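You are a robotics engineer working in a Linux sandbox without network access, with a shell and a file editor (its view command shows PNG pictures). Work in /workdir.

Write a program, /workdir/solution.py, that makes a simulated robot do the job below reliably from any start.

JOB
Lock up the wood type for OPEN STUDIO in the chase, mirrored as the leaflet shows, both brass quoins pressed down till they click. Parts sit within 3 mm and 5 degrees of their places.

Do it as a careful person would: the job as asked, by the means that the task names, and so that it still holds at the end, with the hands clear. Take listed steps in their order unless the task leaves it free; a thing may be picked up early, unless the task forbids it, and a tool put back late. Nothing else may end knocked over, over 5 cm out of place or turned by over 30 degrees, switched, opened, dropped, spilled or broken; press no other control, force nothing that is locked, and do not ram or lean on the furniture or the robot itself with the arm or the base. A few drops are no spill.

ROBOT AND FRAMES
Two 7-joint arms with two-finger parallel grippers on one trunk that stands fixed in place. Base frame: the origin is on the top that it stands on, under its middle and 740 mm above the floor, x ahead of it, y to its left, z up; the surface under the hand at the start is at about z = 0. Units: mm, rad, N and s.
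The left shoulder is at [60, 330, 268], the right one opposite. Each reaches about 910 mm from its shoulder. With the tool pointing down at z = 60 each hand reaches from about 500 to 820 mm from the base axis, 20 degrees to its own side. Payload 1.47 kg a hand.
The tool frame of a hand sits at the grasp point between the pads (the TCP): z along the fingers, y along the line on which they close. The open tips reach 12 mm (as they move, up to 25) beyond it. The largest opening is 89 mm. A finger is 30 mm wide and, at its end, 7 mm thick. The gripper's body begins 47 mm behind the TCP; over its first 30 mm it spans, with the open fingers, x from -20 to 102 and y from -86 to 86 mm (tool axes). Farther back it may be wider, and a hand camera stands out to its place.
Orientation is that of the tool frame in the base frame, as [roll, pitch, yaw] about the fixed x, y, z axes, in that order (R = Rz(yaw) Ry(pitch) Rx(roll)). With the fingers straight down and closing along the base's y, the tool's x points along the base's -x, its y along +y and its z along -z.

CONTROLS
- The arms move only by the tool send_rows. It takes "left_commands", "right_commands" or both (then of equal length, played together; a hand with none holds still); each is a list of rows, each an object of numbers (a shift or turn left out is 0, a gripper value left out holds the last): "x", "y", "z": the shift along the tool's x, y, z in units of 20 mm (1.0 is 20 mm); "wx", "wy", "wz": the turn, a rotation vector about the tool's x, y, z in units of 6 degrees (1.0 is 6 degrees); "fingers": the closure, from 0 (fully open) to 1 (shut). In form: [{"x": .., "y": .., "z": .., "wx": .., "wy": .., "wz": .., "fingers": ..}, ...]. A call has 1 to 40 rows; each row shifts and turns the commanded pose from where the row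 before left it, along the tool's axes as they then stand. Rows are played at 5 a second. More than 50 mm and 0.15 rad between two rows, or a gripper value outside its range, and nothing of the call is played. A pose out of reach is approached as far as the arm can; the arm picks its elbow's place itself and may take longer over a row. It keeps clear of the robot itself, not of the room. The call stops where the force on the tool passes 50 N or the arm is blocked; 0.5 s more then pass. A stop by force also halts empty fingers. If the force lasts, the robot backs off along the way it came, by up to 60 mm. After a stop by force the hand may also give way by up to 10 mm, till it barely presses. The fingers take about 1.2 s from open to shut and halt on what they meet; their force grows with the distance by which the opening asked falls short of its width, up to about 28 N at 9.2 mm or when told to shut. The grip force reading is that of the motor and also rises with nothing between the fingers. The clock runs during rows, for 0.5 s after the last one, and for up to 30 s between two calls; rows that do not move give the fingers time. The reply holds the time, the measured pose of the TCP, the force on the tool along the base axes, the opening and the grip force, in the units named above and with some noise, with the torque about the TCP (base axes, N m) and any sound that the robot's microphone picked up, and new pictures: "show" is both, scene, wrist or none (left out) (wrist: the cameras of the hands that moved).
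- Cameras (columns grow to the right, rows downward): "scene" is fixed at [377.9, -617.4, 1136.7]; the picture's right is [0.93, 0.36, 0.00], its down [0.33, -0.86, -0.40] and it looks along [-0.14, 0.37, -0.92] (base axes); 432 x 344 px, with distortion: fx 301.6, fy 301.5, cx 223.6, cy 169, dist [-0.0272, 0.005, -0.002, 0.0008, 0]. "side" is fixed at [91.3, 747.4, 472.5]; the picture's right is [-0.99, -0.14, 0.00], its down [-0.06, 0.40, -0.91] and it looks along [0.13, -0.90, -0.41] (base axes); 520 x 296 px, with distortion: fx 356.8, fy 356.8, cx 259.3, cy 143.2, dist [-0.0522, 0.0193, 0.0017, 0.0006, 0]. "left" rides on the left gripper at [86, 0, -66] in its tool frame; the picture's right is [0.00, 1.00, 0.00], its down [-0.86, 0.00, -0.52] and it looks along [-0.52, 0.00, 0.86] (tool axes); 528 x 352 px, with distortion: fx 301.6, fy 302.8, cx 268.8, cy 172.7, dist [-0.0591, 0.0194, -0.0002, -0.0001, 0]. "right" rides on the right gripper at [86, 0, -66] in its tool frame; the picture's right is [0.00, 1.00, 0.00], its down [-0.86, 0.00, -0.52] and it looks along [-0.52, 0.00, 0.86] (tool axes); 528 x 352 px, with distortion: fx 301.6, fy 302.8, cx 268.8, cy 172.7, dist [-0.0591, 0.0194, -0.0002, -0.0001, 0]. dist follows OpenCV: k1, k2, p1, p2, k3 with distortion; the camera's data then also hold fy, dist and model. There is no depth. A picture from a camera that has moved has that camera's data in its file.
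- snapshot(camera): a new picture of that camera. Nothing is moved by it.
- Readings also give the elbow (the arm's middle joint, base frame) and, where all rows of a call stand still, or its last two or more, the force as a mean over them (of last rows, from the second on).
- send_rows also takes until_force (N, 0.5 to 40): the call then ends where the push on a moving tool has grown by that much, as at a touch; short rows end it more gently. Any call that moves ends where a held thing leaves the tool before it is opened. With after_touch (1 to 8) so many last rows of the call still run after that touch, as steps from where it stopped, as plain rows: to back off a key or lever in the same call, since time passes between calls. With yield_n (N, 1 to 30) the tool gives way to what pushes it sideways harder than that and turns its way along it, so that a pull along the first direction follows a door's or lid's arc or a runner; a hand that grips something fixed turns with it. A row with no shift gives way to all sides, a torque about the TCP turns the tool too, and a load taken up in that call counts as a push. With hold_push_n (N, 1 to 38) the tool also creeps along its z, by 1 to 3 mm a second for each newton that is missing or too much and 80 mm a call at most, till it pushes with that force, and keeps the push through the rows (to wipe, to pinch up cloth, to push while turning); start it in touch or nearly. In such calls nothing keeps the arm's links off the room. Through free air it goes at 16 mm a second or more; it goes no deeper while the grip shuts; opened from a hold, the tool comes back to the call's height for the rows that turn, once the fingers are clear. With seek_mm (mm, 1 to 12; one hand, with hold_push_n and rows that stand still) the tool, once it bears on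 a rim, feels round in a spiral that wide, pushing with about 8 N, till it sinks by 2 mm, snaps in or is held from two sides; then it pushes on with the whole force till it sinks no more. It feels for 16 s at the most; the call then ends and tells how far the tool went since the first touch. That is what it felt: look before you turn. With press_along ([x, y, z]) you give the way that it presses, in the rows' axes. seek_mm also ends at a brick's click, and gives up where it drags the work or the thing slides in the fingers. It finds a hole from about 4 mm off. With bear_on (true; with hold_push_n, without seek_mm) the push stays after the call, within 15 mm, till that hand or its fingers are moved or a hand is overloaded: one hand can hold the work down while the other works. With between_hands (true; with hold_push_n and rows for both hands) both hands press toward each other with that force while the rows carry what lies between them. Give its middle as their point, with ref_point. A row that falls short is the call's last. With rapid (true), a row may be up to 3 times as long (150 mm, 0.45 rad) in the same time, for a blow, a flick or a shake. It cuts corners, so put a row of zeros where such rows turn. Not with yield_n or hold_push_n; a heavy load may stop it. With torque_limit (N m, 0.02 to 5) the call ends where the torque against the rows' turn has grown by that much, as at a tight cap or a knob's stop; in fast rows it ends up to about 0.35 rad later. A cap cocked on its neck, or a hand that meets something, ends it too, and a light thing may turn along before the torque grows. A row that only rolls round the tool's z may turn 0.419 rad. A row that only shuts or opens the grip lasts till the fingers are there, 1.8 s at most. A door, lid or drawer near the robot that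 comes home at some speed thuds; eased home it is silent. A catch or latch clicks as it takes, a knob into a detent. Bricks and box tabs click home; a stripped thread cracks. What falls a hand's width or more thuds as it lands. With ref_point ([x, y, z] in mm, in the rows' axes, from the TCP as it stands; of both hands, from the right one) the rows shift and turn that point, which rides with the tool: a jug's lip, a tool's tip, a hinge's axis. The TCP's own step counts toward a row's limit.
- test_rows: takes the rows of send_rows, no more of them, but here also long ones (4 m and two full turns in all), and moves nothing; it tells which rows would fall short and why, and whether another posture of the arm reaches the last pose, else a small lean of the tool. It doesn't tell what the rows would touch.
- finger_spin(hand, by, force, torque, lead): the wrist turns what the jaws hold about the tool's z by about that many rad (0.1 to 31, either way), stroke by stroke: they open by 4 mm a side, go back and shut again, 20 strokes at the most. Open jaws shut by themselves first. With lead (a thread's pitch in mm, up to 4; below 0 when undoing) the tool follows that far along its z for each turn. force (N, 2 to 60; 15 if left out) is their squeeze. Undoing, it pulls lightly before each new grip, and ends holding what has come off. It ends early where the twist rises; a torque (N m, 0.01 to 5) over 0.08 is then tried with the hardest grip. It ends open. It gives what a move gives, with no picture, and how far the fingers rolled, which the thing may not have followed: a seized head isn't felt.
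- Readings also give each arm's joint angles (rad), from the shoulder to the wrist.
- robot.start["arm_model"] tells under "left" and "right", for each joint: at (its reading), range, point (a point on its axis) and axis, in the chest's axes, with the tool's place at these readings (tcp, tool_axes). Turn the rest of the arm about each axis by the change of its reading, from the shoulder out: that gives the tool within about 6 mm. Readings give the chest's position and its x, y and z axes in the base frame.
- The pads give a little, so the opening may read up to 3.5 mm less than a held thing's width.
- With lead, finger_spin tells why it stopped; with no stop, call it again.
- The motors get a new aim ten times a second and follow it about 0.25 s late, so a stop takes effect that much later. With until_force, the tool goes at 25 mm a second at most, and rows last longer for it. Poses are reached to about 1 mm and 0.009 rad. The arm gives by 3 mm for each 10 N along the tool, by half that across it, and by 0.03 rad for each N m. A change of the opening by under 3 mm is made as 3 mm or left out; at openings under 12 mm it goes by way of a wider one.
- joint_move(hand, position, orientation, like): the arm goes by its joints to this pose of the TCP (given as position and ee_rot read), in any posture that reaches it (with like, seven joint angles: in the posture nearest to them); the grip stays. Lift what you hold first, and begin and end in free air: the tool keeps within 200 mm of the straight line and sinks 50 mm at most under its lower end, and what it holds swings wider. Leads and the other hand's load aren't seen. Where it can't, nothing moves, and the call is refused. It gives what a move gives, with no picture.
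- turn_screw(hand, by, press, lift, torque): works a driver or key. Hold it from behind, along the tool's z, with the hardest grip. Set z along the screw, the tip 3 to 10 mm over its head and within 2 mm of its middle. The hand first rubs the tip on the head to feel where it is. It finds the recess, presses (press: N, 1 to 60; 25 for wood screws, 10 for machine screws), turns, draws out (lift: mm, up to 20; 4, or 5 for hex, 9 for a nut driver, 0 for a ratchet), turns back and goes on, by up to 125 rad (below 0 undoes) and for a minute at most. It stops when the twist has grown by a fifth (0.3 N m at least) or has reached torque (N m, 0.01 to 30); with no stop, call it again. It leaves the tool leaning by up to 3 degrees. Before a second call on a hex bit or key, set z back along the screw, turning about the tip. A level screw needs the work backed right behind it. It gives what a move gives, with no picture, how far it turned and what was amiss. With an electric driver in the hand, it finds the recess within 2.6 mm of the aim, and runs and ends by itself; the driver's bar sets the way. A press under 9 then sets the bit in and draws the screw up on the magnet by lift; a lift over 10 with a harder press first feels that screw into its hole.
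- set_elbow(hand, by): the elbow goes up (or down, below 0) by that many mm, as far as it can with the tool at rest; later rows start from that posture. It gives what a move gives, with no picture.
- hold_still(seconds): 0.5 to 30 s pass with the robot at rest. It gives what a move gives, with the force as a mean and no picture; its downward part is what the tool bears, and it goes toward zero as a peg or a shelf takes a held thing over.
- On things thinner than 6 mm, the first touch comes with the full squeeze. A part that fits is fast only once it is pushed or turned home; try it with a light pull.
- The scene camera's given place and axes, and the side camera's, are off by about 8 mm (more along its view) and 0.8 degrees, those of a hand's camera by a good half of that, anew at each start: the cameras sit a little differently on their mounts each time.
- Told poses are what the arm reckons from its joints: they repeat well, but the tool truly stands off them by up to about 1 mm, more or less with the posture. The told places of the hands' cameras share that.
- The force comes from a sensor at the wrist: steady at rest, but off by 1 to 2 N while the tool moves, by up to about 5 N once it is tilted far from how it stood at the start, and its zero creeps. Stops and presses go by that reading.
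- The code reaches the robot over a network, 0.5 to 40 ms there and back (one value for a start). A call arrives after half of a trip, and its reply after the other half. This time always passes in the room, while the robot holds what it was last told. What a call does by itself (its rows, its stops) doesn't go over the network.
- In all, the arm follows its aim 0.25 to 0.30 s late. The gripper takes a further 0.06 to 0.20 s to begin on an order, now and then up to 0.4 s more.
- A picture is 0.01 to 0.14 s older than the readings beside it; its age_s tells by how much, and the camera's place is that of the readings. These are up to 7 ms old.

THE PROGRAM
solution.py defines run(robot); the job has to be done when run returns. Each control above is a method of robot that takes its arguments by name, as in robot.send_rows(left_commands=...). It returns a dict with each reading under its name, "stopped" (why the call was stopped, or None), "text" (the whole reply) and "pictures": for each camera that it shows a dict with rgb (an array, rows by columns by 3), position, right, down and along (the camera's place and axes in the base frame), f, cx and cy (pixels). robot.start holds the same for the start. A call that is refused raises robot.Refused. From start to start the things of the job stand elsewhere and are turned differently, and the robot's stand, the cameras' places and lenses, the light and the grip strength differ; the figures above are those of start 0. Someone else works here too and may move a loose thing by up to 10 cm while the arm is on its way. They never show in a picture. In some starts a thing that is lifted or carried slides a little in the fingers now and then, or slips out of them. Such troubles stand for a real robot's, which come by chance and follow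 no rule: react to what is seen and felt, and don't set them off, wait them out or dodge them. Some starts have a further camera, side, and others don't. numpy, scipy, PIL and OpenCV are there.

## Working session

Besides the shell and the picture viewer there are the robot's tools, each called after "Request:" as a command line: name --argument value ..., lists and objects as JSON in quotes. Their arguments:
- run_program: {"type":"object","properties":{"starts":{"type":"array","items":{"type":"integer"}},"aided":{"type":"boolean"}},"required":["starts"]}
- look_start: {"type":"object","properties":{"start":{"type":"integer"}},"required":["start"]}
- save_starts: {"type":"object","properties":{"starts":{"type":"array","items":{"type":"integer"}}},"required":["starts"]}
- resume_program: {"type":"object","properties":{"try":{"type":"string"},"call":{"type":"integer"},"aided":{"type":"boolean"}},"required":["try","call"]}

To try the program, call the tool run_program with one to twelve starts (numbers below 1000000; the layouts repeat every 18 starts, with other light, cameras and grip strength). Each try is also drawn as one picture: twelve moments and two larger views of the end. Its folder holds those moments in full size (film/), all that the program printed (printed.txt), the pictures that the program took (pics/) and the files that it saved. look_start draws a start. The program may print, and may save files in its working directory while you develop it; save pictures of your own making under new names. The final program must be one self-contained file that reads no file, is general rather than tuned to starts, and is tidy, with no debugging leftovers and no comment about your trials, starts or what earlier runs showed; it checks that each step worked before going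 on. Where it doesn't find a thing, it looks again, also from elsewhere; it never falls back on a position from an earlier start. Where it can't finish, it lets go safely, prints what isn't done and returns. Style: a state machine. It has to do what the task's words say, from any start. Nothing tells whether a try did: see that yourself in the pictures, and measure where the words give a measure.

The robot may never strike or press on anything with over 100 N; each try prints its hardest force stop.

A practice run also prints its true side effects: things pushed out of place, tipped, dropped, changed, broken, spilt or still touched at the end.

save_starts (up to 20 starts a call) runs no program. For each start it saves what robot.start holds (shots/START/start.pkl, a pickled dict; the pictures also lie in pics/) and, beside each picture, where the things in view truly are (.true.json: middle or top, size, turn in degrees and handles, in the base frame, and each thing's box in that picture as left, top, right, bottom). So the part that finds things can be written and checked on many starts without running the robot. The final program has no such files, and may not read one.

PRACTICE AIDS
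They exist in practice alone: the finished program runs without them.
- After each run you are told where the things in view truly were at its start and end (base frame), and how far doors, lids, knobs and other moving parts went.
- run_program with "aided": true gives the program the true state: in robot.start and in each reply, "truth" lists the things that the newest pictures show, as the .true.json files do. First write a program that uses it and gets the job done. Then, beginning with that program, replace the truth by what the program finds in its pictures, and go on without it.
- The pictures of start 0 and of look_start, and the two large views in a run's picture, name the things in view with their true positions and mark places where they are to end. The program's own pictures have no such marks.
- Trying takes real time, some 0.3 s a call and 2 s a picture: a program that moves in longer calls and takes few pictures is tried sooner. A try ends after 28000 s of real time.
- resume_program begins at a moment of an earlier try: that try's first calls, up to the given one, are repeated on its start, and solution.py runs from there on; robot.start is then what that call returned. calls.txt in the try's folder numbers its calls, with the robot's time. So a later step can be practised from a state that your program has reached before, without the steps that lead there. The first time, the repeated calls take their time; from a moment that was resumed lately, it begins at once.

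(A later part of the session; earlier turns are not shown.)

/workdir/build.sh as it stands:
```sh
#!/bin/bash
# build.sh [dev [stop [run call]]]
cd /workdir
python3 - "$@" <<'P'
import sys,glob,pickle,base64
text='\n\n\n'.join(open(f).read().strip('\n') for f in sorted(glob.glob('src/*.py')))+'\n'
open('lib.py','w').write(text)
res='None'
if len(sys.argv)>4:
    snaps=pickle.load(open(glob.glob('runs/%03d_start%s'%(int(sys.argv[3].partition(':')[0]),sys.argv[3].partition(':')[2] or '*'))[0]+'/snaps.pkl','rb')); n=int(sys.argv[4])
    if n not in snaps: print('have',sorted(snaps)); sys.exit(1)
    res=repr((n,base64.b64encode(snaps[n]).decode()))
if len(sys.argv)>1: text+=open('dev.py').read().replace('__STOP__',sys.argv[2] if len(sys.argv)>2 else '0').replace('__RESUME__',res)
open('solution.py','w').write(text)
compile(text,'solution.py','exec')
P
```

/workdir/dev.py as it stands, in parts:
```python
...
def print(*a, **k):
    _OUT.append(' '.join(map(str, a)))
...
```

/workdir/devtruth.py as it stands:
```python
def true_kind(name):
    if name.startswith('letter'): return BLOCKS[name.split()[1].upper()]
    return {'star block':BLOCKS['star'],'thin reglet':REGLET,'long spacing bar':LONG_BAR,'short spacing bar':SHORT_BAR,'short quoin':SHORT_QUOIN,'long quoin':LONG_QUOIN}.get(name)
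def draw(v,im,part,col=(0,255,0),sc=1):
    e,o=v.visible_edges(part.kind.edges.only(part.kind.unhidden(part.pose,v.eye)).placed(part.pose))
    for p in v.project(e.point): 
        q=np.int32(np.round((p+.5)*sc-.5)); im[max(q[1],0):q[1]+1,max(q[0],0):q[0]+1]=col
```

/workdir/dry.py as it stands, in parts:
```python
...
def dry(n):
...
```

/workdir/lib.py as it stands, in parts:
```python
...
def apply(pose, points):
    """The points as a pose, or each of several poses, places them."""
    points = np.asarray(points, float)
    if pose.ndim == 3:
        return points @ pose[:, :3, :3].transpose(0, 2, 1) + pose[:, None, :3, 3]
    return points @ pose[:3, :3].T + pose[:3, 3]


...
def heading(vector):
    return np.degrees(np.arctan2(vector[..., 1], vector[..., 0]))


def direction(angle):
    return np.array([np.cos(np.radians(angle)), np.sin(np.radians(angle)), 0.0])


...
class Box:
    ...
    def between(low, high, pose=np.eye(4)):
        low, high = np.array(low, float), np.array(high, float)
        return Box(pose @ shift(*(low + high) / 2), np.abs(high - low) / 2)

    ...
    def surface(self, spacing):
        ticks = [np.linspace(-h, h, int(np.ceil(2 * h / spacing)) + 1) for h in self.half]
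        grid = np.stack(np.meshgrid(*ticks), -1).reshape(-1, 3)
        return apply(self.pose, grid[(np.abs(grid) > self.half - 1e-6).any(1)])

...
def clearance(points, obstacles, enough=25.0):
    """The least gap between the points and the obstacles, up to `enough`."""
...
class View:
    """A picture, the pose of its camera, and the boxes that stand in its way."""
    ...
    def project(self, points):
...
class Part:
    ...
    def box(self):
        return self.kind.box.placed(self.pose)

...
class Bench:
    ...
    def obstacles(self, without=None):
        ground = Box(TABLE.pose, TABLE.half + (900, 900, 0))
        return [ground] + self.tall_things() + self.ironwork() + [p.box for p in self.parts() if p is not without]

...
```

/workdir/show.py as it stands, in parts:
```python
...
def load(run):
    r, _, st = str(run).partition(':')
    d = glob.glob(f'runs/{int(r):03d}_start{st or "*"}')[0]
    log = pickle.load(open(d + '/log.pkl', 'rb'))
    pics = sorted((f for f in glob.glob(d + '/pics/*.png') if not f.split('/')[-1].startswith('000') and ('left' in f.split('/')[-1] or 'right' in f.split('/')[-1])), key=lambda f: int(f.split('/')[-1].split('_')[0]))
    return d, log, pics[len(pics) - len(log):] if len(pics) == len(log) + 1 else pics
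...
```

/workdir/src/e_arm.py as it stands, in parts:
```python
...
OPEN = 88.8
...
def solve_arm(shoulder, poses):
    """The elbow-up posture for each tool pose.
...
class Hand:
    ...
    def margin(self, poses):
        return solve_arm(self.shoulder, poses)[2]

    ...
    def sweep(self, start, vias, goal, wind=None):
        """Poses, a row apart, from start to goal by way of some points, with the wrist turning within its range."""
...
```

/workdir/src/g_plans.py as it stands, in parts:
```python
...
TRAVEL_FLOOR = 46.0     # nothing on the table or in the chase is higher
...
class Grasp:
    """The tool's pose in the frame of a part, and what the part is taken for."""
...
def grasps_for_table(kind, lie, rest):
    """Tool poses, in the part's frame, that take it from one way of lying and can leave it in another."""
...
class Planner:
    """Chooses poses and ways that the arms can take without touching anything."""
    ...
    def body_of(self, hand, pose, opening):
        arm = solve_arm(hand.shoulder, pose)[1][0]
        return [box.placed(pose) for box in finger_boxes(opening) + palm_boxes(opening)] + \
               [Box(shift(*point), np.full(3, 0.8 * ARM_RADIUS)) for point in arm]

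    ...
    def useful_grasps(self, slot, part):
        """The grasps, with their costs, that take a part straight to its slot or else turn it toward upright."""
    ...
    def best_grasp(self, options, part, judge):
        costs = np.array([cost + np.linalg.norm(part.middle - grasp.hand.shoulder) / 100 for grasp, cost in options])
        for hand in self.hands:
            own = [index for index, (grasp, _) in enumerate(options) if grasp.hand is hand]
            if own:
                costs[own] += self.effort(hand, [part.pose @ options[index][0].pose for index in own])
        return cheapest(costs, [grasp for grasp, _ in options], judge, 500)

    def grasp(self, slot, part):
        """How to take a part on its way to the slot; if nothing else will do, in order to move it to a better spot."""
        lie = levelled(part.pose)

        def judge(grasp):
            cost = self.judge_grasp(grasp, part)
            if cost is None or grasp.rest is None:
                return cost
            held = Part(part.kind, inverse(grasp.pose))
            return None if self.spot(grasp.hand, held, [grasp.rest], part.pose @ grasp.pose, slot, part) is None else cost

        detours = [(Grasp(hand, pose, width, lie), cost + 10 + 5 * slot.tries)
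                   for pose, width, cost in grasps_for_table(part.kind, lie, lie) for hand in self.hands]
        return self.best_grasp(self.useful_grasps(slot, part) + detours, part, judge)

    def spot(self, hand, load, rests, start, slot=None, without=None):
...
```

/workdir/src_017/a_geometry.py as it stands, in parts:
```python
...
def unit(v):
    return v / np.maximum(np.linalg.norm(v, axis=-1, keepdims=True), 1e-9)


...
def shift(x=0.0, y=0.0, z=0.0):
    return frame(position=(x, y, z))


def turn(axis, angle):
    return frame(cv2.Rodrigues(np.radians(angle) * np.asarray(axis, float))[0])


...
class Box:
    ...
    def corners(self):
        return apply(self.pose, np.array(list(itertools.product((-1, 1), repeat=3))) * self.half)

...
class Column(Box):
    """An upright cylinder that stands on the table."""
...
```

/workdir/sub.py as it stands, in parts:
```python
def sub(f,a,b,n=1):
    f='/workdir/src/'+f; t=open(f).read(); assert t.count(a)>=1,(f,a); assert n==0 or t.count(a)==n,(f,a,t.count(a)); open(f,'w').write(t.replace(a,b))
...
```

```bash
cd /workdir && cat sub.py | head -30; python3 - <<'P'
from sub import *
sub('src/g_plans.py','''        detours = [(Grasp(hand, pose, width, lie), cost + 10 + 5 * slot.tries)
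                   for pose, width, cost in grasps_for_table(part.kind, lie, lie) for hand in self.hands]
        return self.best_grasp(self.useful_grasps(slot, part) + detours, part, judge)
''','''        detours = [(Grasp(hand, pose, width, lie), cost)
                   for pose, width, cost in grasps_for_table(part.kind, lie, lie) for hand in self.hands]
        return self.best_grasp(self.useful_grasps(slot, part), part, judge) or self.best_grasp(detours, part, judge)
''')
P
./build.sh dev 0; export OMP_NUM_THREADS=1; (time python3 dry.py 0 1 2 3 4 5 6 7 8 > v/dryA.txt 2>&1) 2>&1 | grep real & (time python3 dry.py 9 10 11 12 13 14 15 16 17 > v/dryB.txt 2>&1) 2>&1 | grep real; wait; cat v/dryA.txt v/dryB.txt
```

```text
def sub(f,a,b,n=1):
    f='/workdir/src/'+f; t=open(f).read(); assert t.count(a)>=1,(f,a); assert n==0 or t.count(a)==n,(f,a,t.count(a)); open(f,'w').write(t.replace(a,b))
def between(f,a,b,new):
    """replace from the start of a up to (not including) b"""
    f='/workdir/src/'+f; t=open(f).read(); i=t.index(a); k=t.index(b,i+1) if b else len(t); open(f,'w').write(t[:i]+new+t[k:])
real	1m16.917s
real	1m21.475s
0 [ 364 -170] star:l/L O:rar/Rs P:rar/Rs E:rararara N:r/L star:r/Rs reglet:rm/L S:lal/L T:lal/L U:r/Rs D:r/Rs I:r/Rs O:l/L long bar:r/L short bar:l/L long quoin:- short quoin:rar
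1 [367 -69] star:l/L O:r/Rs P:l/L E:rar/Rs N:l/L star:r/Rs reglet:lm/L S:l/Ls T:l/L U:l/Ls D:r/Rs I:r/Rs O:l/Ls long bar:r/L short bar:l/L long quoin:- short quoin:lalalala
2 [320  77] star:lal/Ls O:l/Ls P:r/Rs E:rar/R N:r/R star:rar/R reglet:lm/R S:rar/Rs T:l/Ls U:l/Ls D:lalalala I:l/Ls O:l NOROUTE(hover)a NOROUTE(aside)l/Ls long bar:l/R short bar:l/R long quoin:- short quoin:ral
3 [ 371 -166] star:r/Rs O:rar/Rs P:rar/Rs E:r/Rs N:r/L star:r/Rs reglet:rm/L S:r/Rs T:rar/Rs U:r/Rs D:rar/Rs I:rar/Rs O:r/Rs long bar:r/L short bar:l/L long quoin:- short quoin:rar
4 [371  29] star:r/Rs O:r/Rs P:lal/Ls E:l/Ls N:lar/R star:r/R reglet:lm/R S:l/Ls T:l/Ls U:l/Ls D:l/Ls I:r/R O:l/Ls long bar:rar/R short bar:l/L long quoin:- short quoin:rar
5 [373 129] star:lal/Ls O:l/Ls P:l/Ls E:l/Ls N:l/R star:r/R reglet:lm/R S:r/Rs T:r/Rs U:r/R D:l/Ls I:r/R O:lal/Ls long bar:l/R short bar:r/R long quoin:- short quoin:rar
6 [322 174] star:lal/Ls O:rar/R P:lal/Ls E:r/R N:l/R star:r/R reglet:lm/R S:rar/R T:l/Ls U:l/R D:lal/R I:r/R O:l/R long bar:r/R short bar:l/L long quoin:- short quoin:lal
7 [ 365 -169] star:l/L O:r/Rs P:r/Rs E:r/L N:l/L star:lal/L reglet:lm/L S:rar/Rs T:l/L U:r/Rs D:r/Rs I:r/Rs O:r/Rs long bar:r/L short bar:r/R long quoin:- short quoin:rar
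8 [ 376 -162] star:l/L O:r/Rs P:r/Rs E:rararara N:r/L star:rar/Rs reglet:rm/L S:r/Rs T:l/L U:rar/L D:l/L I:rar/Rs O:l/L long bar:r/L short bar:l/L long quoin:- short quoin:rar
9 [373  25] star:r/Rs O:rar/Rs P:r/Rs E:r/Rs N:lal/Ls star:l/Ls reglet:lalm/R S:r/Rs T:r/Rs U:l/Ls D:l/Ls I:r/R O:r/R long bar:r/R short bar:l/L long quoin:- short quoin:rar
10 [370  33] star:lal/Ls O:l/Ls P:l/Ls E:r/Rs N:l/Ls star:r/R reglet:lm/R S:r/Rs T:r/Rs U:rar/Rs D:r/Rs I:r/Rs O:lal/Ls long bar:l/L short bar:l/L long quoin:- short quoin:ralal
11 [ 363 -178] star:l/L O:r/Rs P:l/L E:r/Rs N:r/L star:r/Rs reglet:rm/L S:l/L T:l/L U:rararara D:r/Rs I:r/Rs O:r/Rs long bar:rar/L short bar:l/L long quoin:- short quoin:rar
12 [357 132] star:l/Ls O:l/Ls P:lal/Ls E:l/Ls N:lal/R star:r/R reglet:lm/R S:l/Ls T:l/Ls U:r/R D:r/R I:r/R O:l/Ls long bar:l/R short bar:l/L long quoin:- short quoin:lal
13 [322 133] star:r/Rs O:rar/Rs P:lalalala E:l/Ls N:l/R star:rar/R reglet:lm/R S:r/Rs T:l/Ls U:l/Ls D:lalalala I:r/R O:lal/R long bar:r/R short bar:l/L long quoin:- short quoin:ralal
14 [374 134] star:lal/Ls O:l/Ls P:r/R E:rar/R N:rar/R star:r/R reglet:lm/R S:r/Rs T:lal/Ls U:l/Ls D:l/Ls I:l/Ls O:l/Ls long bar:r/R short bar:l/L long quoin:- short quoin:lalal
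15 [366  34] star:r/Rs O:rar/Rs P:r/Rs E:r/Rs N:lal/Ls star:r/R reglet:lm/R S:r/Rs T:l/Ls U:r/Rs D:l/Ls I:l/Ls O:l/Ls long bar:l/L short bar:lal/R long quoin:- short quoin:rar
16 [365 229] star:l/Ls O:r/R P:lalalala E:r/R N:l/R star:ra NOROUTE(aside)rarara reglet:lm/R S:l/Ls T:r/R U:r/R D:lal/Ls I:l/R O:lal/R long bar:r/R short bar:l/L long quoin:- short quoin:lal
17 [370 -63] star:r/Rs O:rar/Rs P:r/Rs E:r/Rs N:lal/L star:rar/Rs reglet:lm/L S:rar/Rs T:lal/L U:r/Rs D:r/Rs I:rar/Rs O:l/Ls long bar:r/L short bar:l/L long quoin:- short quoin:lararTraceback (most recent call last):
  File "<stdin>", line 2, in <module>
  File "/workdir/sub.py", line 2, in sub
    f='/workdir/src/'+f; t=open(f).read(); assert t.count(a)>=1,(f,a); assert n==0 or t.count(a)==n,(f,a,t.count(a)); open(f,'w').write(t.replace(a,b))
                           ~~~~^^^
FileNotFoundError: [Errno 2] No such file or directory: '/workdir/src/src/g_plans.py'
```

```bash
cd /workdir && python3 - <<'P'
from sub import *
sub('g_plans.py','''        detours = [(Grasp(hand, pose, width, lie), cost + 10 + 5 * slot.tries)
                   for pose, width, cost in grasps_for_table(part.kind, lie, lie) for hand in self.hands]
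        return self.best_grasp(self.useful_grasps(slot, part) + detours, part, judge)
''','''        detours = [(Grasp(hand, pose, width, lie), cost)
                   for pose, width, cost in grasps_for_table(part.kind, lie, lie) for hand in self.hands]
        return self.best_grasp(self.useful_grasps(slot, part), part, judge) or self.best_grasp(detours, part, judge)
''')
P
./build.sh dev 0; export OMP_NUM_THREADS=1; (time python3 dry.py 0 1 2 3 4 5 6 7 8 > v/dryA.txt 2>&1) 2>&1 | grep real & (time python3 dry.py 9 10 11 12 13 14 15 16 17 > v/dryB.txt 2>&1) 2>&1 | grep real; wait; cat v/dryA.txt v/dryB.txt
```

```text
real	1m7.989s
real	1m8.806s
0 [ 364 -170] star:l/L O:rar/Rs P:rar/Rs E:rar/L N:l/L star:r/Rs reglet:rm/L S:lal/L T:lal/L U:r/Rs D:r/Rs I:r/Rs O:l/L long bar:r/L short bar:l/L long quoin:- short quoin:rar
1 [367 -69] star:l/L O:r/Rs P:l/L E:rar/Rs N:l/L star:r/Rs reglet:lm/L S:l/Ls T:l/L U:l/Ls D:r/Rs I:r/Rs O:l/Ls long bar:r/L short bar:l/L long quoin:- short quoin:larar
2 [320  77] star:lal/Ls O:l/Ls P:r/Rs E:r/R N:r/R star:l/Ls reglet:lm/R S:r/Rs T:l/Ls U:l/Ls D:l/Ls I:l/Ls O:l NOROUTE(hover)a NOROUTE(aside)l/Ls long bar:l/R short bar:l/R long quoin:- short quoin:ral
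3 [ 371 -166] star:r/Rs O:rar/Rs P:rar/Rs E:r/Rs N:r/L star:r/Rs reglet:rm/L S:r/Rs T:rar/Rs U:r/Rs D:l/L I:l/Ls O:r/Rs long bar:r/L short bar:l/L long quoin:- short quoin:rar
4 [371  29] star:r/Rs O:r/Rs P:l/Ls E:l/Ls N:lar/R star:r/R reglet:lm/R S:l/Ls T:l/Ls U:l/Ls D:l/Ls I:r/R O:l/Ls long bar:rar/R short bar:l/L long quoin:- short quoin:rar
5 [373 129] star:lal/Ls O:l/Ls P:l/Ls E:l/Ls N:l/R star:r/R reglet:lm/R S:r/Rs T:r/Rs U:r/R D:l/Ls I:r/R O:l/Ls long bar:l/R short bar:r/R long quoin:- short quoin:rar
6 [322 174] star:lal/Ls O:rar/R P:lal/Ls E:r/R N:l/R star:r/R reglet:lm/R S:l/Ls T:l/Ls U:r/R D:lal/R I:r/R O:l/R long bar:r/R short bar:l/L long quoin:- short quoin:lal
7 [ 365 -169] star:l/L O:r/Rs P:r/Rs E:r/L N:l/L star:lal/L reglet:lm/L S:rar/Rs T:l/L U:r/Rs D:r/Rs I:r/Rs O:r/Rs long bar:r/L short bar:r/R long quoin:- short quoin:rar
8 [ 376 -162] star:l/L O:r/Rs P:r/Rs E:r/Rs N:r/L star:rar/Rs reglet:rm/L S:r/Rs T:l/L U:rar/L D:l/L I:rar/Rs O:l/L long bar:r/L short bar:l/L long quoin:- short quoin:rar
9 [373  25] star:r/Rs O:rar/Rs P:r/Rs E:r/Rs N:lal/Ls star:l/Ls reglet:lalm/R S:r/Rs T:r/Rs U:l/Ls D:l/Ls I:r/R O:r/R long bar:r/R short bar:l/L long quoin:- short quoin:rar
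10 [370  33] star:lal/Ls O:l/Ls P:l/Ls E:r/Rs N:l/Ls star:r/R reglet:lm/R S:r/Rs T:r/Rs U:rar/Rs D:r/Rs I:r/Rs O:lal/Ls long bar:l/L short bar:l/L long quoin:- short quoin:ralal
11 [ 363 -178] star:l/L O:r/Rs P:l/L E:r/Rs N:r/L star:r/Rs reglet:rm/L S:l/L T:l/L U:r/Rs D:r/Rs I:r/Rs O:r/Rs long bar:rar/L short bar:l/L long quoin:- short quoin:rar
12 [357 132] star:l/Ls O:l/Ls P:lal/Ls E:l/Ls N:lal/R star:r/R reglet:lm/R S:l/Ls T:l/Ls U:r/R D:r/R I:r/R O:l/Ls long bar:l/R short bar:l/L long quoin:- short quoin:lal
13 [322 133] star:r/Rs O:rar/Rs P:l/Ls E:l/Ls N:l/R star:rar/R reglet:lm/R S:r/Rs T:l/Ls U:l/Ls D:lal/Ls I:l/R O:l/R long bar:r/R short bar:l/L long quoin:- short quoin:ralal
14 [374 134] star:lal/Ls O:l/Ls P:r/R E:rar/R N:rar/R star:r/R reglet:lm/R S:r/Rs T:l/Ls U:l/Ls D:l/Ls I:l/Ls O:l/Ls long bar:r/R short bar:l/L long quoin:- short quoin:lalal
15 [366  34] star:r/Rs O:rar/Rs P:r/Rs E:r/Rs N:l/Ls star:r/R reglet:lm/R S:r/Rs T:l/Ls U:r/Rs D:l/Ls I:l/Ls O:l/Ls long bar:l/L short bar:lal/R long quoin:- short quoin:rar
16 [365 229] star:l/Ls O:r/R P:l/Ls E:l/Ls N:l/R star:ra NOROUTE(aside)r/R reglet:lm/R S:l/Ls T:r/R U:r/R D:l/Ls I:l/R O:lal/R long bar:r/R short bar:l/L long quoin:- short quoin:lal
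17 [370 -63] star:r/Rs O:r/Rs P:r/Rs E:r/Rs N:lal/L star:rar/Rs reglet:lm/L S:rar/Rs T:lal/L U:r/Rs D:r/Rs I:r/Rs O:l/Ls long bar:r/L short bar:l/L long quoin:- short quoin:larar
```

```bash
cd /workdir && cat > t27.py <<'P'
import dry
from dry import *
orig=Planner.route
def route(self,hand,goal):
    r=orig(self,hand,goal)
    if r is None:
        start=hand.target
        print('FAIL',hand.name,np.int32(start[:3,3]),np.int32(goal[:3,3]),'margins',hand.margin([start,goal]).round(1),'joints',solve_arm(hand.shoulder,[start,goal])[0].round())
        other=self.other(hand)
        extra = self.body_of(other, other.pose, other.width) + [Box.between((-900, -1500, 0), (1500, 1500, TRAVEL_FLOOR))]
        cargo = np.zeros((1, 3)) if hand.load is None else hand.load.box.surface(15)
        def room(poses):
            poses = np.array(poses)
            return self.room(hand, poses, OPEN if hand.load is None else hand.width, None, False, extra), clearance(apply(poses, cargo), self.bench.obstacles() + extra)
        print(' room',room([start]),room([goal]))
        a, b = start[:3, 3] - hand.shoulder, goal[:3, 3] - hand.shoulder
        share = np.array([0.12, 0.3, 0.5, 0.7, 0.88])
        bulge, straight = np.sin(np.pi * share) ** 0.5, a + share[:, None] * (b - a)
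        bearings = heading(a) + share * (heading(b) - heading(a))
        radii = np.interp(share, (0, 1), (np.hypot(*a[:2]), np.hypot(*b[:2])))
        ways = [straight] + [np.array([direction(angle) for angle in bearings]) * (radii + wider * bulge)[:, None] + straight * Z for wider in (0, 60, -80, 140, -170, -260)]
        for i,way in enumerate(ways):
            print('  ',i,[(round(float(hand.margin(p).min())),round(min(room(p)))) for higher in (0,30,80,160,270) for p in [hand.sweep(start,way+higher*bulge[:,None]*Z+hand.shoulder,goal,hand.joints[6])]])
    return r
Planner.route=route
for n in map(int,sys.argv[1:]): dry(n)
P
OMP_NUM_THREADS=1 python3 t27.py 2 16
```

```text
FAIL left [258 112 101] [ 26 209 130] margins [15.1  6.7] joints [[ -48.  -22.   -0.  162.   -0.   40.   42.]
 [-138.  -39.   -0.  168.   16.   84. -158.]]
 room (25.0, 25.0) (np.float64(19.027046303038574), 25.0)
   0 [(-20, 0), (-19, 0), (-19, -5), (-20, -6), (-25, -8)]
   1 [(-8, 2), (-4, 2), (-6, 4), (-9, 4), (-14, 1)]
   2 [(-1, -38), (2, -38), (7, -39), (7, -38), (7, -35)]
   3 [(-28, -34), (-28, -35), (-30, -37), (-1634, -40), (-2533, -29)]
   4 [(3, -69), (7, -70), (7, -70), (7, -71), (7, -71)]
   5 [(-3392, -49), (-3381, -50), (-3431, -48), (-3591, -49), (-3918, -47)]
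   6 [(-3885, -48), (-3886, -49), (-3917, -49), (-3930, -48), (-3938, -61)]
FAIL left [ 26 209  97] [ 283 -141   90] margins [ 4.7 20.2] joints [[-137.  -33.   -0.  171.   17.   75. -160.]
 [ -75.   39.    0.   86.   25.   83. -145.]]
 room (np.float64(22.315285337606454), np.float64(20.7623611654478)) (np.float64(8.21899640545601), np.float64(14.0))
   0 [(5, -105), (6, -108), (7, -115), (8, -126), (8, -121)]
   1 [(7, -111), (7, -109), (8, -102), (8, -107), (8, -105)]
   2 [(7, -120), (7, -118), (8, -116), (8, -118), (8, -118)]
   3 [(5, -111), (6, -104), (7, -111), (7, -103), (7, -115)]
   4 [(7, -111), (7, -119), (8, -115), (8, -114), (3, -120)]
   5 [(0, -119), (1, -112), (2, -105), (3, -111), (3, -109)]
   6 [(-12, -94), (-12, -94), (-12, -92), (-11, -92), (-11, -93)]
2 [320  77] star:lal/Ls O:l/Ls P:r/Rs E:r/R N:r/R star:l/Ls reglet:lm/R S:r/Rs T:l/Ls U:l/Ls D:l/Ls I:l/Ls O:l NOROUTE(hover)a NOROUTE(aside)l/Ls long bar:l/R short bar:l/R long quoin:- short quoin:ral
FAIL right [194 290  95] [174 200  90] margins [17.4 30.5] joints [[ 74.  43.   0.  77.  13.  65.  65.]
 [ 74.  26.   0. 106.  15.  52.  64.]]
 room (np.float64(11.728543259791806), np.float64(18.831356483337288)) (np.float64(19.168643516662712), np.float64(14.0))
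   0 [(28, 6), (26, 7), (18, 7), (15, 6), (1, 7)]
   1 [(28, 6), (26, 7), (18, 7), (15, 6), (1, 7)]
   2 [(12, 8), (8, 8), (5, 7), (0, 7), (-15, 7)]
   3 [(28, 6), (29, 6), (27, 6), (23, 6), (20, 6)]
   4 [(-9, 8), (-10, 8), (-18, 8), (-21, 7), (-38, 7)]
   5 [(23, 6), (27, 6), (28, 6), (26, 6), (23, 6)]
   6 [(21, 6), (25, 6), (29, 6), (28, 5), (26, 6)]
16 [365 229] star:l/Ls O:r/R P:l/Ls E:l/Ls N:l/R star:ra NOROUTE(aside)r/R reglet:lm/R S:l/Ls T:r/R U:r/R D:l/Ls I:l/R O:lal/R long bar:r/R short bar:l/L long quoin:- short quoin:lal
```

```bash
cd /workdir && ls shots/2/pics; python3 - <<'P'
import cv2, glob
ims=[cv2.imread(f) for f in sorted(glob.glob('/workdir/shots/2/pics/*.png'))]
import numpy as np
ims=[cv2.resize(i,None,fx=1.5,fy=1.5) for i in ims]
H=max(i.shape[0] for i in ims); W=max(i.shape[1] for i in ims)
ims=[cv2.copyMakeBorder(i,0,H-i.shape[0],0,W-i.shape[1],0) for i in ims]
while len(ims)<4: ims.append(ims[0]*0)
cv2.imwrite('/workdir/v/s2.png',np.vstack([np.hstack(ims[:2]),np.hstack(ims[2:4])]))
P
python3 - <<'P'
import json,glob
seen={}
for f in glob.glob('/workdir/shots/2/pics/*.true.json'):
    t=json.load(open(f)); t=t if isinstance(t,list) else t.get('things',t)
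    for x in t: seen[(x['name'],tuple(x['centre']))]=x
for k,x in seen.items(): print(k,x.get('yaw'),x.get('size'))
P
```

```text
000_left.json
000_left.png
000_left.true.json
000_right.json
000_right.png
000_right.true.json
000_scene.json
000_scene.png
000_scene.true.json
000_side.json
000_side.png
000_side.true.json
('star block', (150.0, 499.0, 12.0)) 13.0 [22.0, 50.0, 23.0]
('letter o block', (226.0, -131.0, 12.0)) 81.0 [30.0, 50.0, 23.0]
('letter p block', (223.0, 274.0, 12.0)) -39.0 [27.0, 50.0, 23.0]
('letter e block', (261.0, -413.0, 12.0)) 78.0 [25.0, 50.0, 23.0]
('letter n block', (484.0, 205.0, 12.0)) -127.0 [32.0, 50.0, 23.0]
('star block', (254.0, -287.0, 12.0)) -120.0 [22.0, 50.0, 23.0]
('letter s block', (126.0, -130.0, 12.0)) 85.0 [28.0, 50.0, 23.0]
('letter t block', (314.0, 519.0, 12.0)) -80.0 [26.0, 50.0, 23.0]
('letter u block', (434.0, -214.0, 12.0)) -178.0 [31.0, 50.0, 23.0]
('letter d block', (159.0, 148.0, 12.0)) 66.0 [29.0, 50.0, 23.0]
('letter i block', (240.0, -200.0, 12.0)) -96.0 [13.0, 50.0, 23.0]
('letter o block', (40.0, 213.0, 12.0)) -166.0 [30.0, 50.0, 23.0]
('thin reglet', (346.0, 428.0, 6.0)) 13.0 [158.0, 12.0, 18.0]
('long spacing bar', (462.0, -107.0, 9.0)) 45.0 [158.0, 18.0, 18.0]
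('short spacing bar', (475.0, 343.0, 9.0)) 86.0 [112.0, 18.0, 18.0]
('short quoin', (352.0, -192.0, 8.0)) 20.0 [16.0, 40.0, 22.0]
```

View /workdir/v/s2.png

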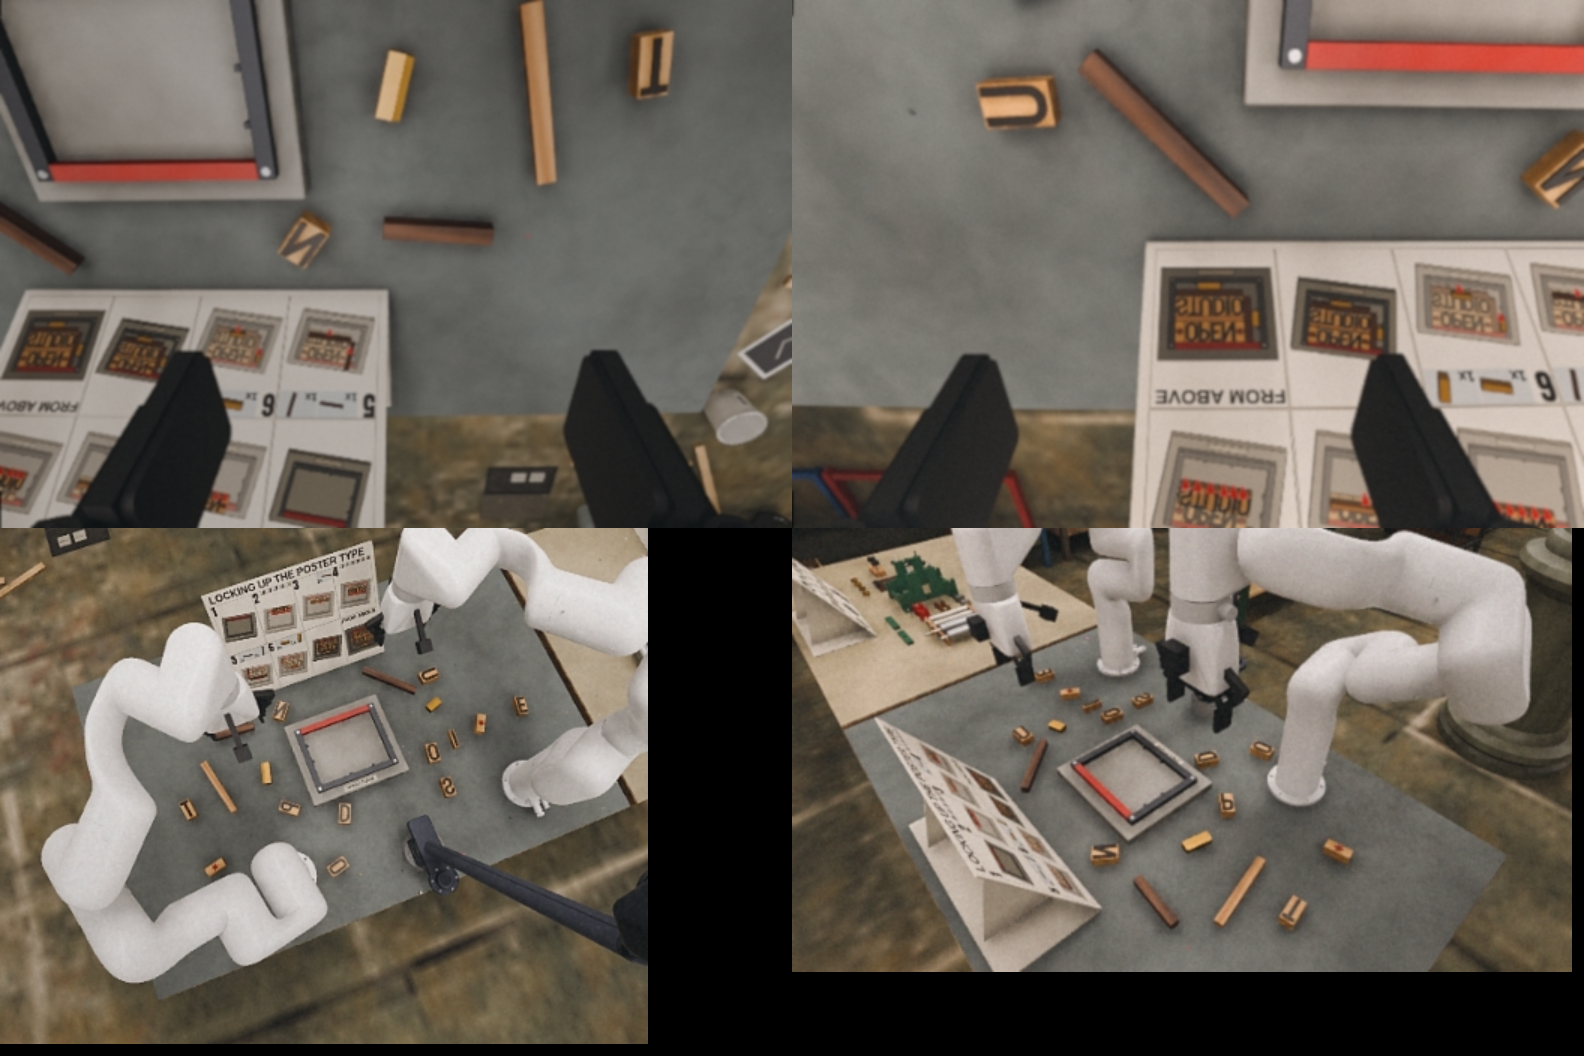

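```bash
cd /workdir && cat off.py | head -60; cat > t28.py <<'P'
from off import *
ims=[]
for n in (2,3,6,13):
    st=pickle.load(open(f'shots/{n}/start.pkl','rb'))
    for name in ('scene','side'):
        if name not in st['pictures']: continue
        v=View(st['pictures'][name]); im=np.ascontiguousarray(st['pictures'][name]['rgb'][...,::-1]); S=5
        im=cv2.resize(im,None,fx=S,fy=S,interpolation=cv2.INTER_CUBIC)
        im=np.uint8(255*(im/255.)**0.6)
        for z in (0,100,200,300,500):
            ring=np.array([72*direction(a)+z*Z for a in range(0,361,10)])
            cv2.polylines(im,[np.int32((v.project(ring)+.5)*S)],False,(0,255,0),1)
        c=np.int32(v.project(np.array([0,0,100.]))*S)
        im=cv2.copyMakeBorder(im,400,400,400,400,0)
        ims.append(im[c[1]+400-250:c[1]+400+250,c[0]+400-260:c[0]+400+260])
ims=ims[:6]
while len(ims)<6: ims.append(ims[0]*0)
cv2.imwrite('v/t.png',np.vstack([np.hstack(ims[:3]),np.hstack(ims[3:6])]))
P
python3 t28.py
```

```text
"""offline: rebuild a Job from a log entry"""
from show import *
import lib
np.set_printoptions(precision=1, suppress=True, linewidth=200)
class Fake:
    def __init__(s, n): s.start = pickle.load(open(f'shots/{n % 18}/start.pkl', 'rb'))
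    class Refused(Exception): pass
def job_at(run, i):
    d, log, pics = load(run)
    if isinstance(i, str): i = next(k for k, e in enumerate(log) if e['n'] >= int(i[1:]))
    e = log[i]; j = Job(Fake(int(d.split('start')[1]))); b = j.bench
    b.chase, b.leaflet = e['chase'], e['leaflet']; b.seen[:] = e['seen'] if len(e.get('seen', ())) == len(b.seen) else True
    b.loose = [Part(KN[n], p, s, g) for n, p, s, g in e['loose']]
    b.fallen = {KN[n] for n in e['fallen']}
    for s, x in zip(b.slots, e['slots']): s.part = x and Part(s.kind, *x)
    for h in j.hands:
        if h.name == e['hand']:
            h.told = h.aim = e['tool']; h.width = e['width']; j.hand = h
            h.load = e['load'] and Part(KN[e['load'][0]], e.get('measured', e['load'][1]))
        else:
            h.told = h.aim = shift(*(h.shoulder * (1, 1, 0) + 400 * direction(68 * h.side) + 200 * Z)) @ pointing(68 * h.side + 180); h.parked = True
        h.joints = solve_arm(h.shoulder, h.told)[0][0]
    j.calibrated = True
    return j, e, view_of(e, pics[i])
```

View /workdir/v/t.png

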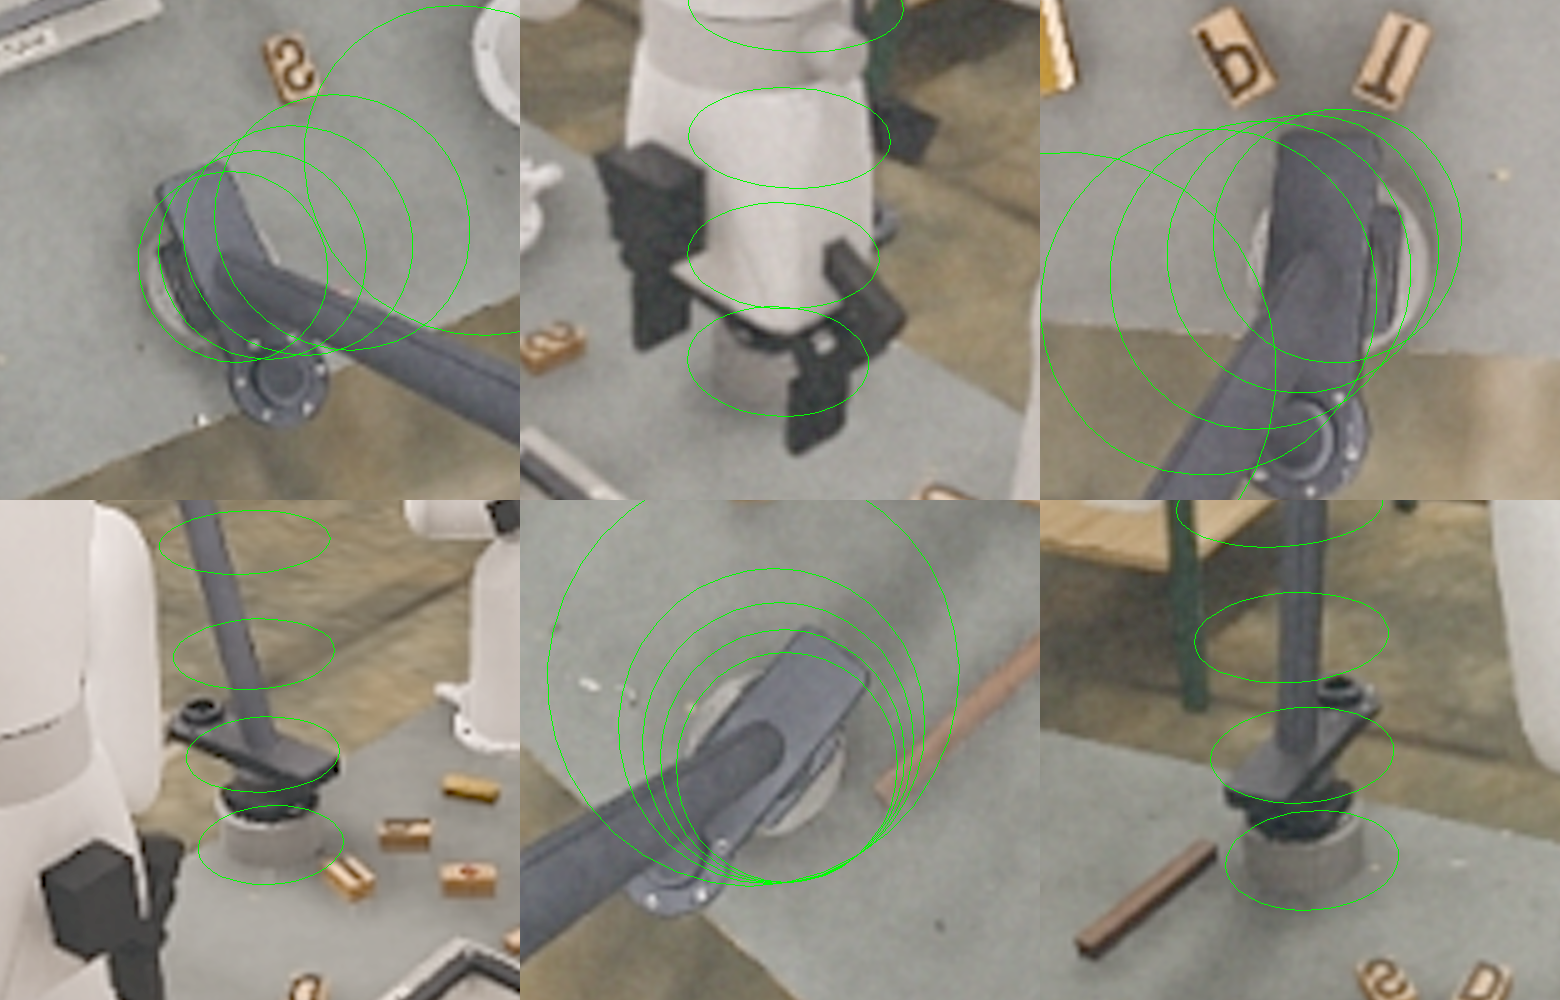

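```bash
cd /workdir && cat > t29.py <<'P'
from off import *
obs=[(2,'scene',(228,275),(520,410)),(3,'scene',(265,270),(150,490)),(3,'side',(258,240),(205,5)),(6,'scene',(240,250),(0,370)),(6,'side',(257,250),(265,5))]
D=[]
for n,name,a,b in obs:
    st=pickle.load(open(f'shots/{n}/start.pkl','rb')); v=View(st['pictures'][name]); c=np.int32(v.project(np.array([0,0,100.]))*5)
    D.append((v,[(np.array(p)+c-(260,250))/5-.5 for p in (a,b)]))
def res(x):
    out=[]
    for v,ps in D:
        L=v.project(np.array([[x[0]+x[2]*(z-100),x[1]+x[3]*(z-100),z] for z in np.arange(50,700,2.)]))
        for p in ps:
            k=np.linalg.norm(L-p,axis=1).argmin(); k=min(k,len(L)-2); d=unit(L[k+1]-L[k]); out.append((p-L[k])@(d[1],-d[0]))
    return np.array(out)
r=least_squares(res,[0,0,-.2,0],diff_step=None); print(r.x.round(3).tolist(),r.fun)
ims=[]
POST=[Column((0,0),52,70),Box.between((-125,-34,50),(76,34,115)),Box(shift(r.x[0],0,100)@turn(Y,np.degrees(np.arctan(r.x[2])))@shift(z=500),np.array([22,22,500.]))]
for n in (2,3,6,13):
    st=pickle.load(open(f'shots/{n}/start.pkl','rb'))
    for name in ('scene','side'):
        if name not in st['pictures']: continue
        v=View(st['pictures'][name]); im=np.ascontiguousarray(st['pictures'][name]['rgb'][...,::-1]); S=5
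        im=cv2.resize(im,None,fx=S,fy=S,interpolation=cv2.INTER_CUBIC)
        im=np.uint8(255*(im/255.)**0.6)
        for z in (0,70):
            ring=np.array([52*direction(a)+z*Z for a in range(0,361,10)])
            cv2.polylines(im,[np.int32((v.project(ring)+.5)*S)],False,(0,255,0),1)
        for bx in POST[1:]:
            C=bx.corners()
            for i in range(8):
                for k in range(i):
                    if bin(i^k).count('1')==1: cv2.polylines(im,[np.int32((v.project(np.linspace(C[i],C[k],30)[:22 if np.linalg.norm(C[i]-C[k])>900 and C[i][2]<C[k][2] else None])+.5)*S)],False,(0,255,255),1)
        c=np.int32(v.project(np.array([0,0,100.]))*S)
        im=cv2.copyMakeBorder(im,400,400,400,400,0)
        ims.append(im[c[1]+400-300:c[1]+400+200,c[0]+400-260:c[0]+400+260])
ims=ims[:1]+ims[2:7]
while len(ims)<6: ims.append(ims[0]*0)
cv2.imwrite('v/t.png',np.vstack([np.hstack(ims[:3]),np.hstack(ims[3:6])]))
P
python3 t29.py; cat src/a_geometry.py
```

```text
[-15.326, 2.185, -0.235, 0.028] [-3.6 -1.1  0.1  6.9 -1.4 -2.1 -4.1 -3.3  3.3  4.3]
"""Lock up the wood type for OPEN STUDIO in the chase, as the leaflet shows it.

Lengths are in mm and angles in degrees unless a name says otherwise. A pose is a 4 x 4 matrix.
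"""
import copy
import itertools
from dataclasses import dataclass
from enum import Enum
from functools import lru_cache

import cv2
import numpy as np
from scipy.optimize import least_squares
from scipy.spatial.transform import Rotation

# ------------------------------------------------------------------------------------ geometry

X, Y, Z = np.eye(3)


def unit(v):
    return v / np.maximum(np.linalg.norm(v, axis=-1, keepdims=True), 1e-9)


def wrap(angle):
    return (angle + 180.0) % 360.0 - 180.0


def frame(rotation=np.eye(3), position=(0, 0, 0)):
    pose = np.eye(4)
    pose[:3, :3], pose[:3, 3] = rotation, position
    return pose


def shift(x=0.0, y=0.0, z=0.0):
    return frame(position=(x, y, z))


def turn(axis, angle):
    return frame(cv2.Rodrigues(np.radians(angle) * np.asarray(axis, float))[0])


def twist(step):
    """The pose of a shift and a rotation vector (rad)."""
    return frame(cv2.Rodrigues(np.array(step[3:], float))[0], step[:3])


def inverse(pose):
    return frame(pose[:3, :3].T, -pose[:3, :3].T @ pose[:3, 3])


def apply(pose, points):
    """The points as a pose, or each of several poses, places them."""
    points = np.asarray(points, float)
    if pose.ndim == 3:
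        return points @ pose[:, :3, :3].transpose(0, 2, 1) + pose[:, None, :3, 3]
    return points @ pose[:3, :3].T + pose[:3, 3]


def moved(pose, offset):
    return frame(pose[:3, :3], pose[:3, 3] + offset)


def rotation_between(a, b):
    """The rotation vector (rad, in the axes of pose a) that turns a into b."""
    return Rotation.from_matrix(a[:3, :3].T @ b[:3, :3]).as_rotvec()


def angle_between(a, b):
    return np.degrees(np.arccos(np.clip((np.sum(a[:3, :3] * b[:3, :3]) - 1) / 2, -1, 1)))


def distance(a, b):
    return np.linalg.norm(a[:3, 3] - b[:3, 3])


def blend(a, b, share):
    return moved(a @ twist(np.r_[0, 0, 0, share * rotation_between(a, b)]), share * (b[:3, 3] - a[:3, 3]))


def heading(vector):
    return np.degrees(np.arctan2(vector[..., 1], vector[..., 0]))


def direction(angle):
    return np.array([np.cos(np.radians(angle)), np.sin(np.radians(angle)), 0.0])


@dataclass
class Box:
    pose: np.ndarray
    half: np.ndarray

    @staticmethod
    def between(low, high, pose=np.eye(4)):
        low, high = np.array(low, float), np.array(high, float)
        return Box(pose @ shift(*(low + high) / 2), np.abs(high - low) / 2)

    def placed(self, pose):
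        return Box(pose @ self.pose, self.half)

    def corners(self):
        return apply(self.pose, np.array(list(itertools.product((-1, 1), repeat=3))) * self.half)

    def bounds(self):
        extent = np.abs(self.pose[:3, :3]) @ self.half
        return self.pose[:3, 3] - extent, self.pose[:3, 3] + extent

    def surface(self, spacing):
        ticks = [np.linspace(-h, h, int(np.ceil(2 * h / spacing)) + 1) for h in self.half]
        grid = np.stack(np.meshgrid(*ticks), -1).reshape(-1, 3)
        return apply(self.pose, grid[(np.abs(grid) > self.half - 1e-6).any(1)])

    def gap(self, points):
        """The signed distance of each point from the box."""
        over = np.abs((points - self.pose[:3, 3]) @ self.pose[:3, :3]) - self.half
        return np.linalg.norm(np.maximum(over, 0), axis=-1) + np.minimum(over.max(-1), 0)

    def hides(self, points, eye):
        """Whether the box stands between the eye and each point."""
        start = (points - self.pose[:3, 3]) @ self.pose[:3, :3]
        way = (eye - points) @ self.pose[:3, :3] + 1e-9
        a, b = (-self.half - start) / way, (self.half - start) / way
        return np.maximum(np.minimum(a, b).max(-1), 0.003) < np.minimum(np.maximum(a, b).min(-1), 1)



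class Column(Box):
    """An upright cylinder that stands on the table."""

    def __init__(self, foot, radius, height):
        super().__init__(shift(foot[0], foot[1], height / 2), np.array([radius, radius, height / 2]))

    def gap(self, points):
        local = points - self.pose[:3, 3]
        return np.maximum(np.linalg.norm(local[..., :2], axis=-1) - self.half[0], np.abs(local[..., 2]) - self.half[2])


def clearance(points, obstacles, enough=25.0):
    """The least gap between the points and the obstacles, up to `enough`."""
    points = points.reshape(-1, 3)
    low, high, least = points.min(0), points.max(0), enough
    for obstacle in obstacles:
        start, end = obstacle.bounds()
        if (start - least < high).all() and (end + least > low).all():
            near = points[((points > start - abs(least)) & (points < end + abs(least))).all(1)]
            least = min(least, obstacle.gap(near).min(initial=enough))
    return least
```

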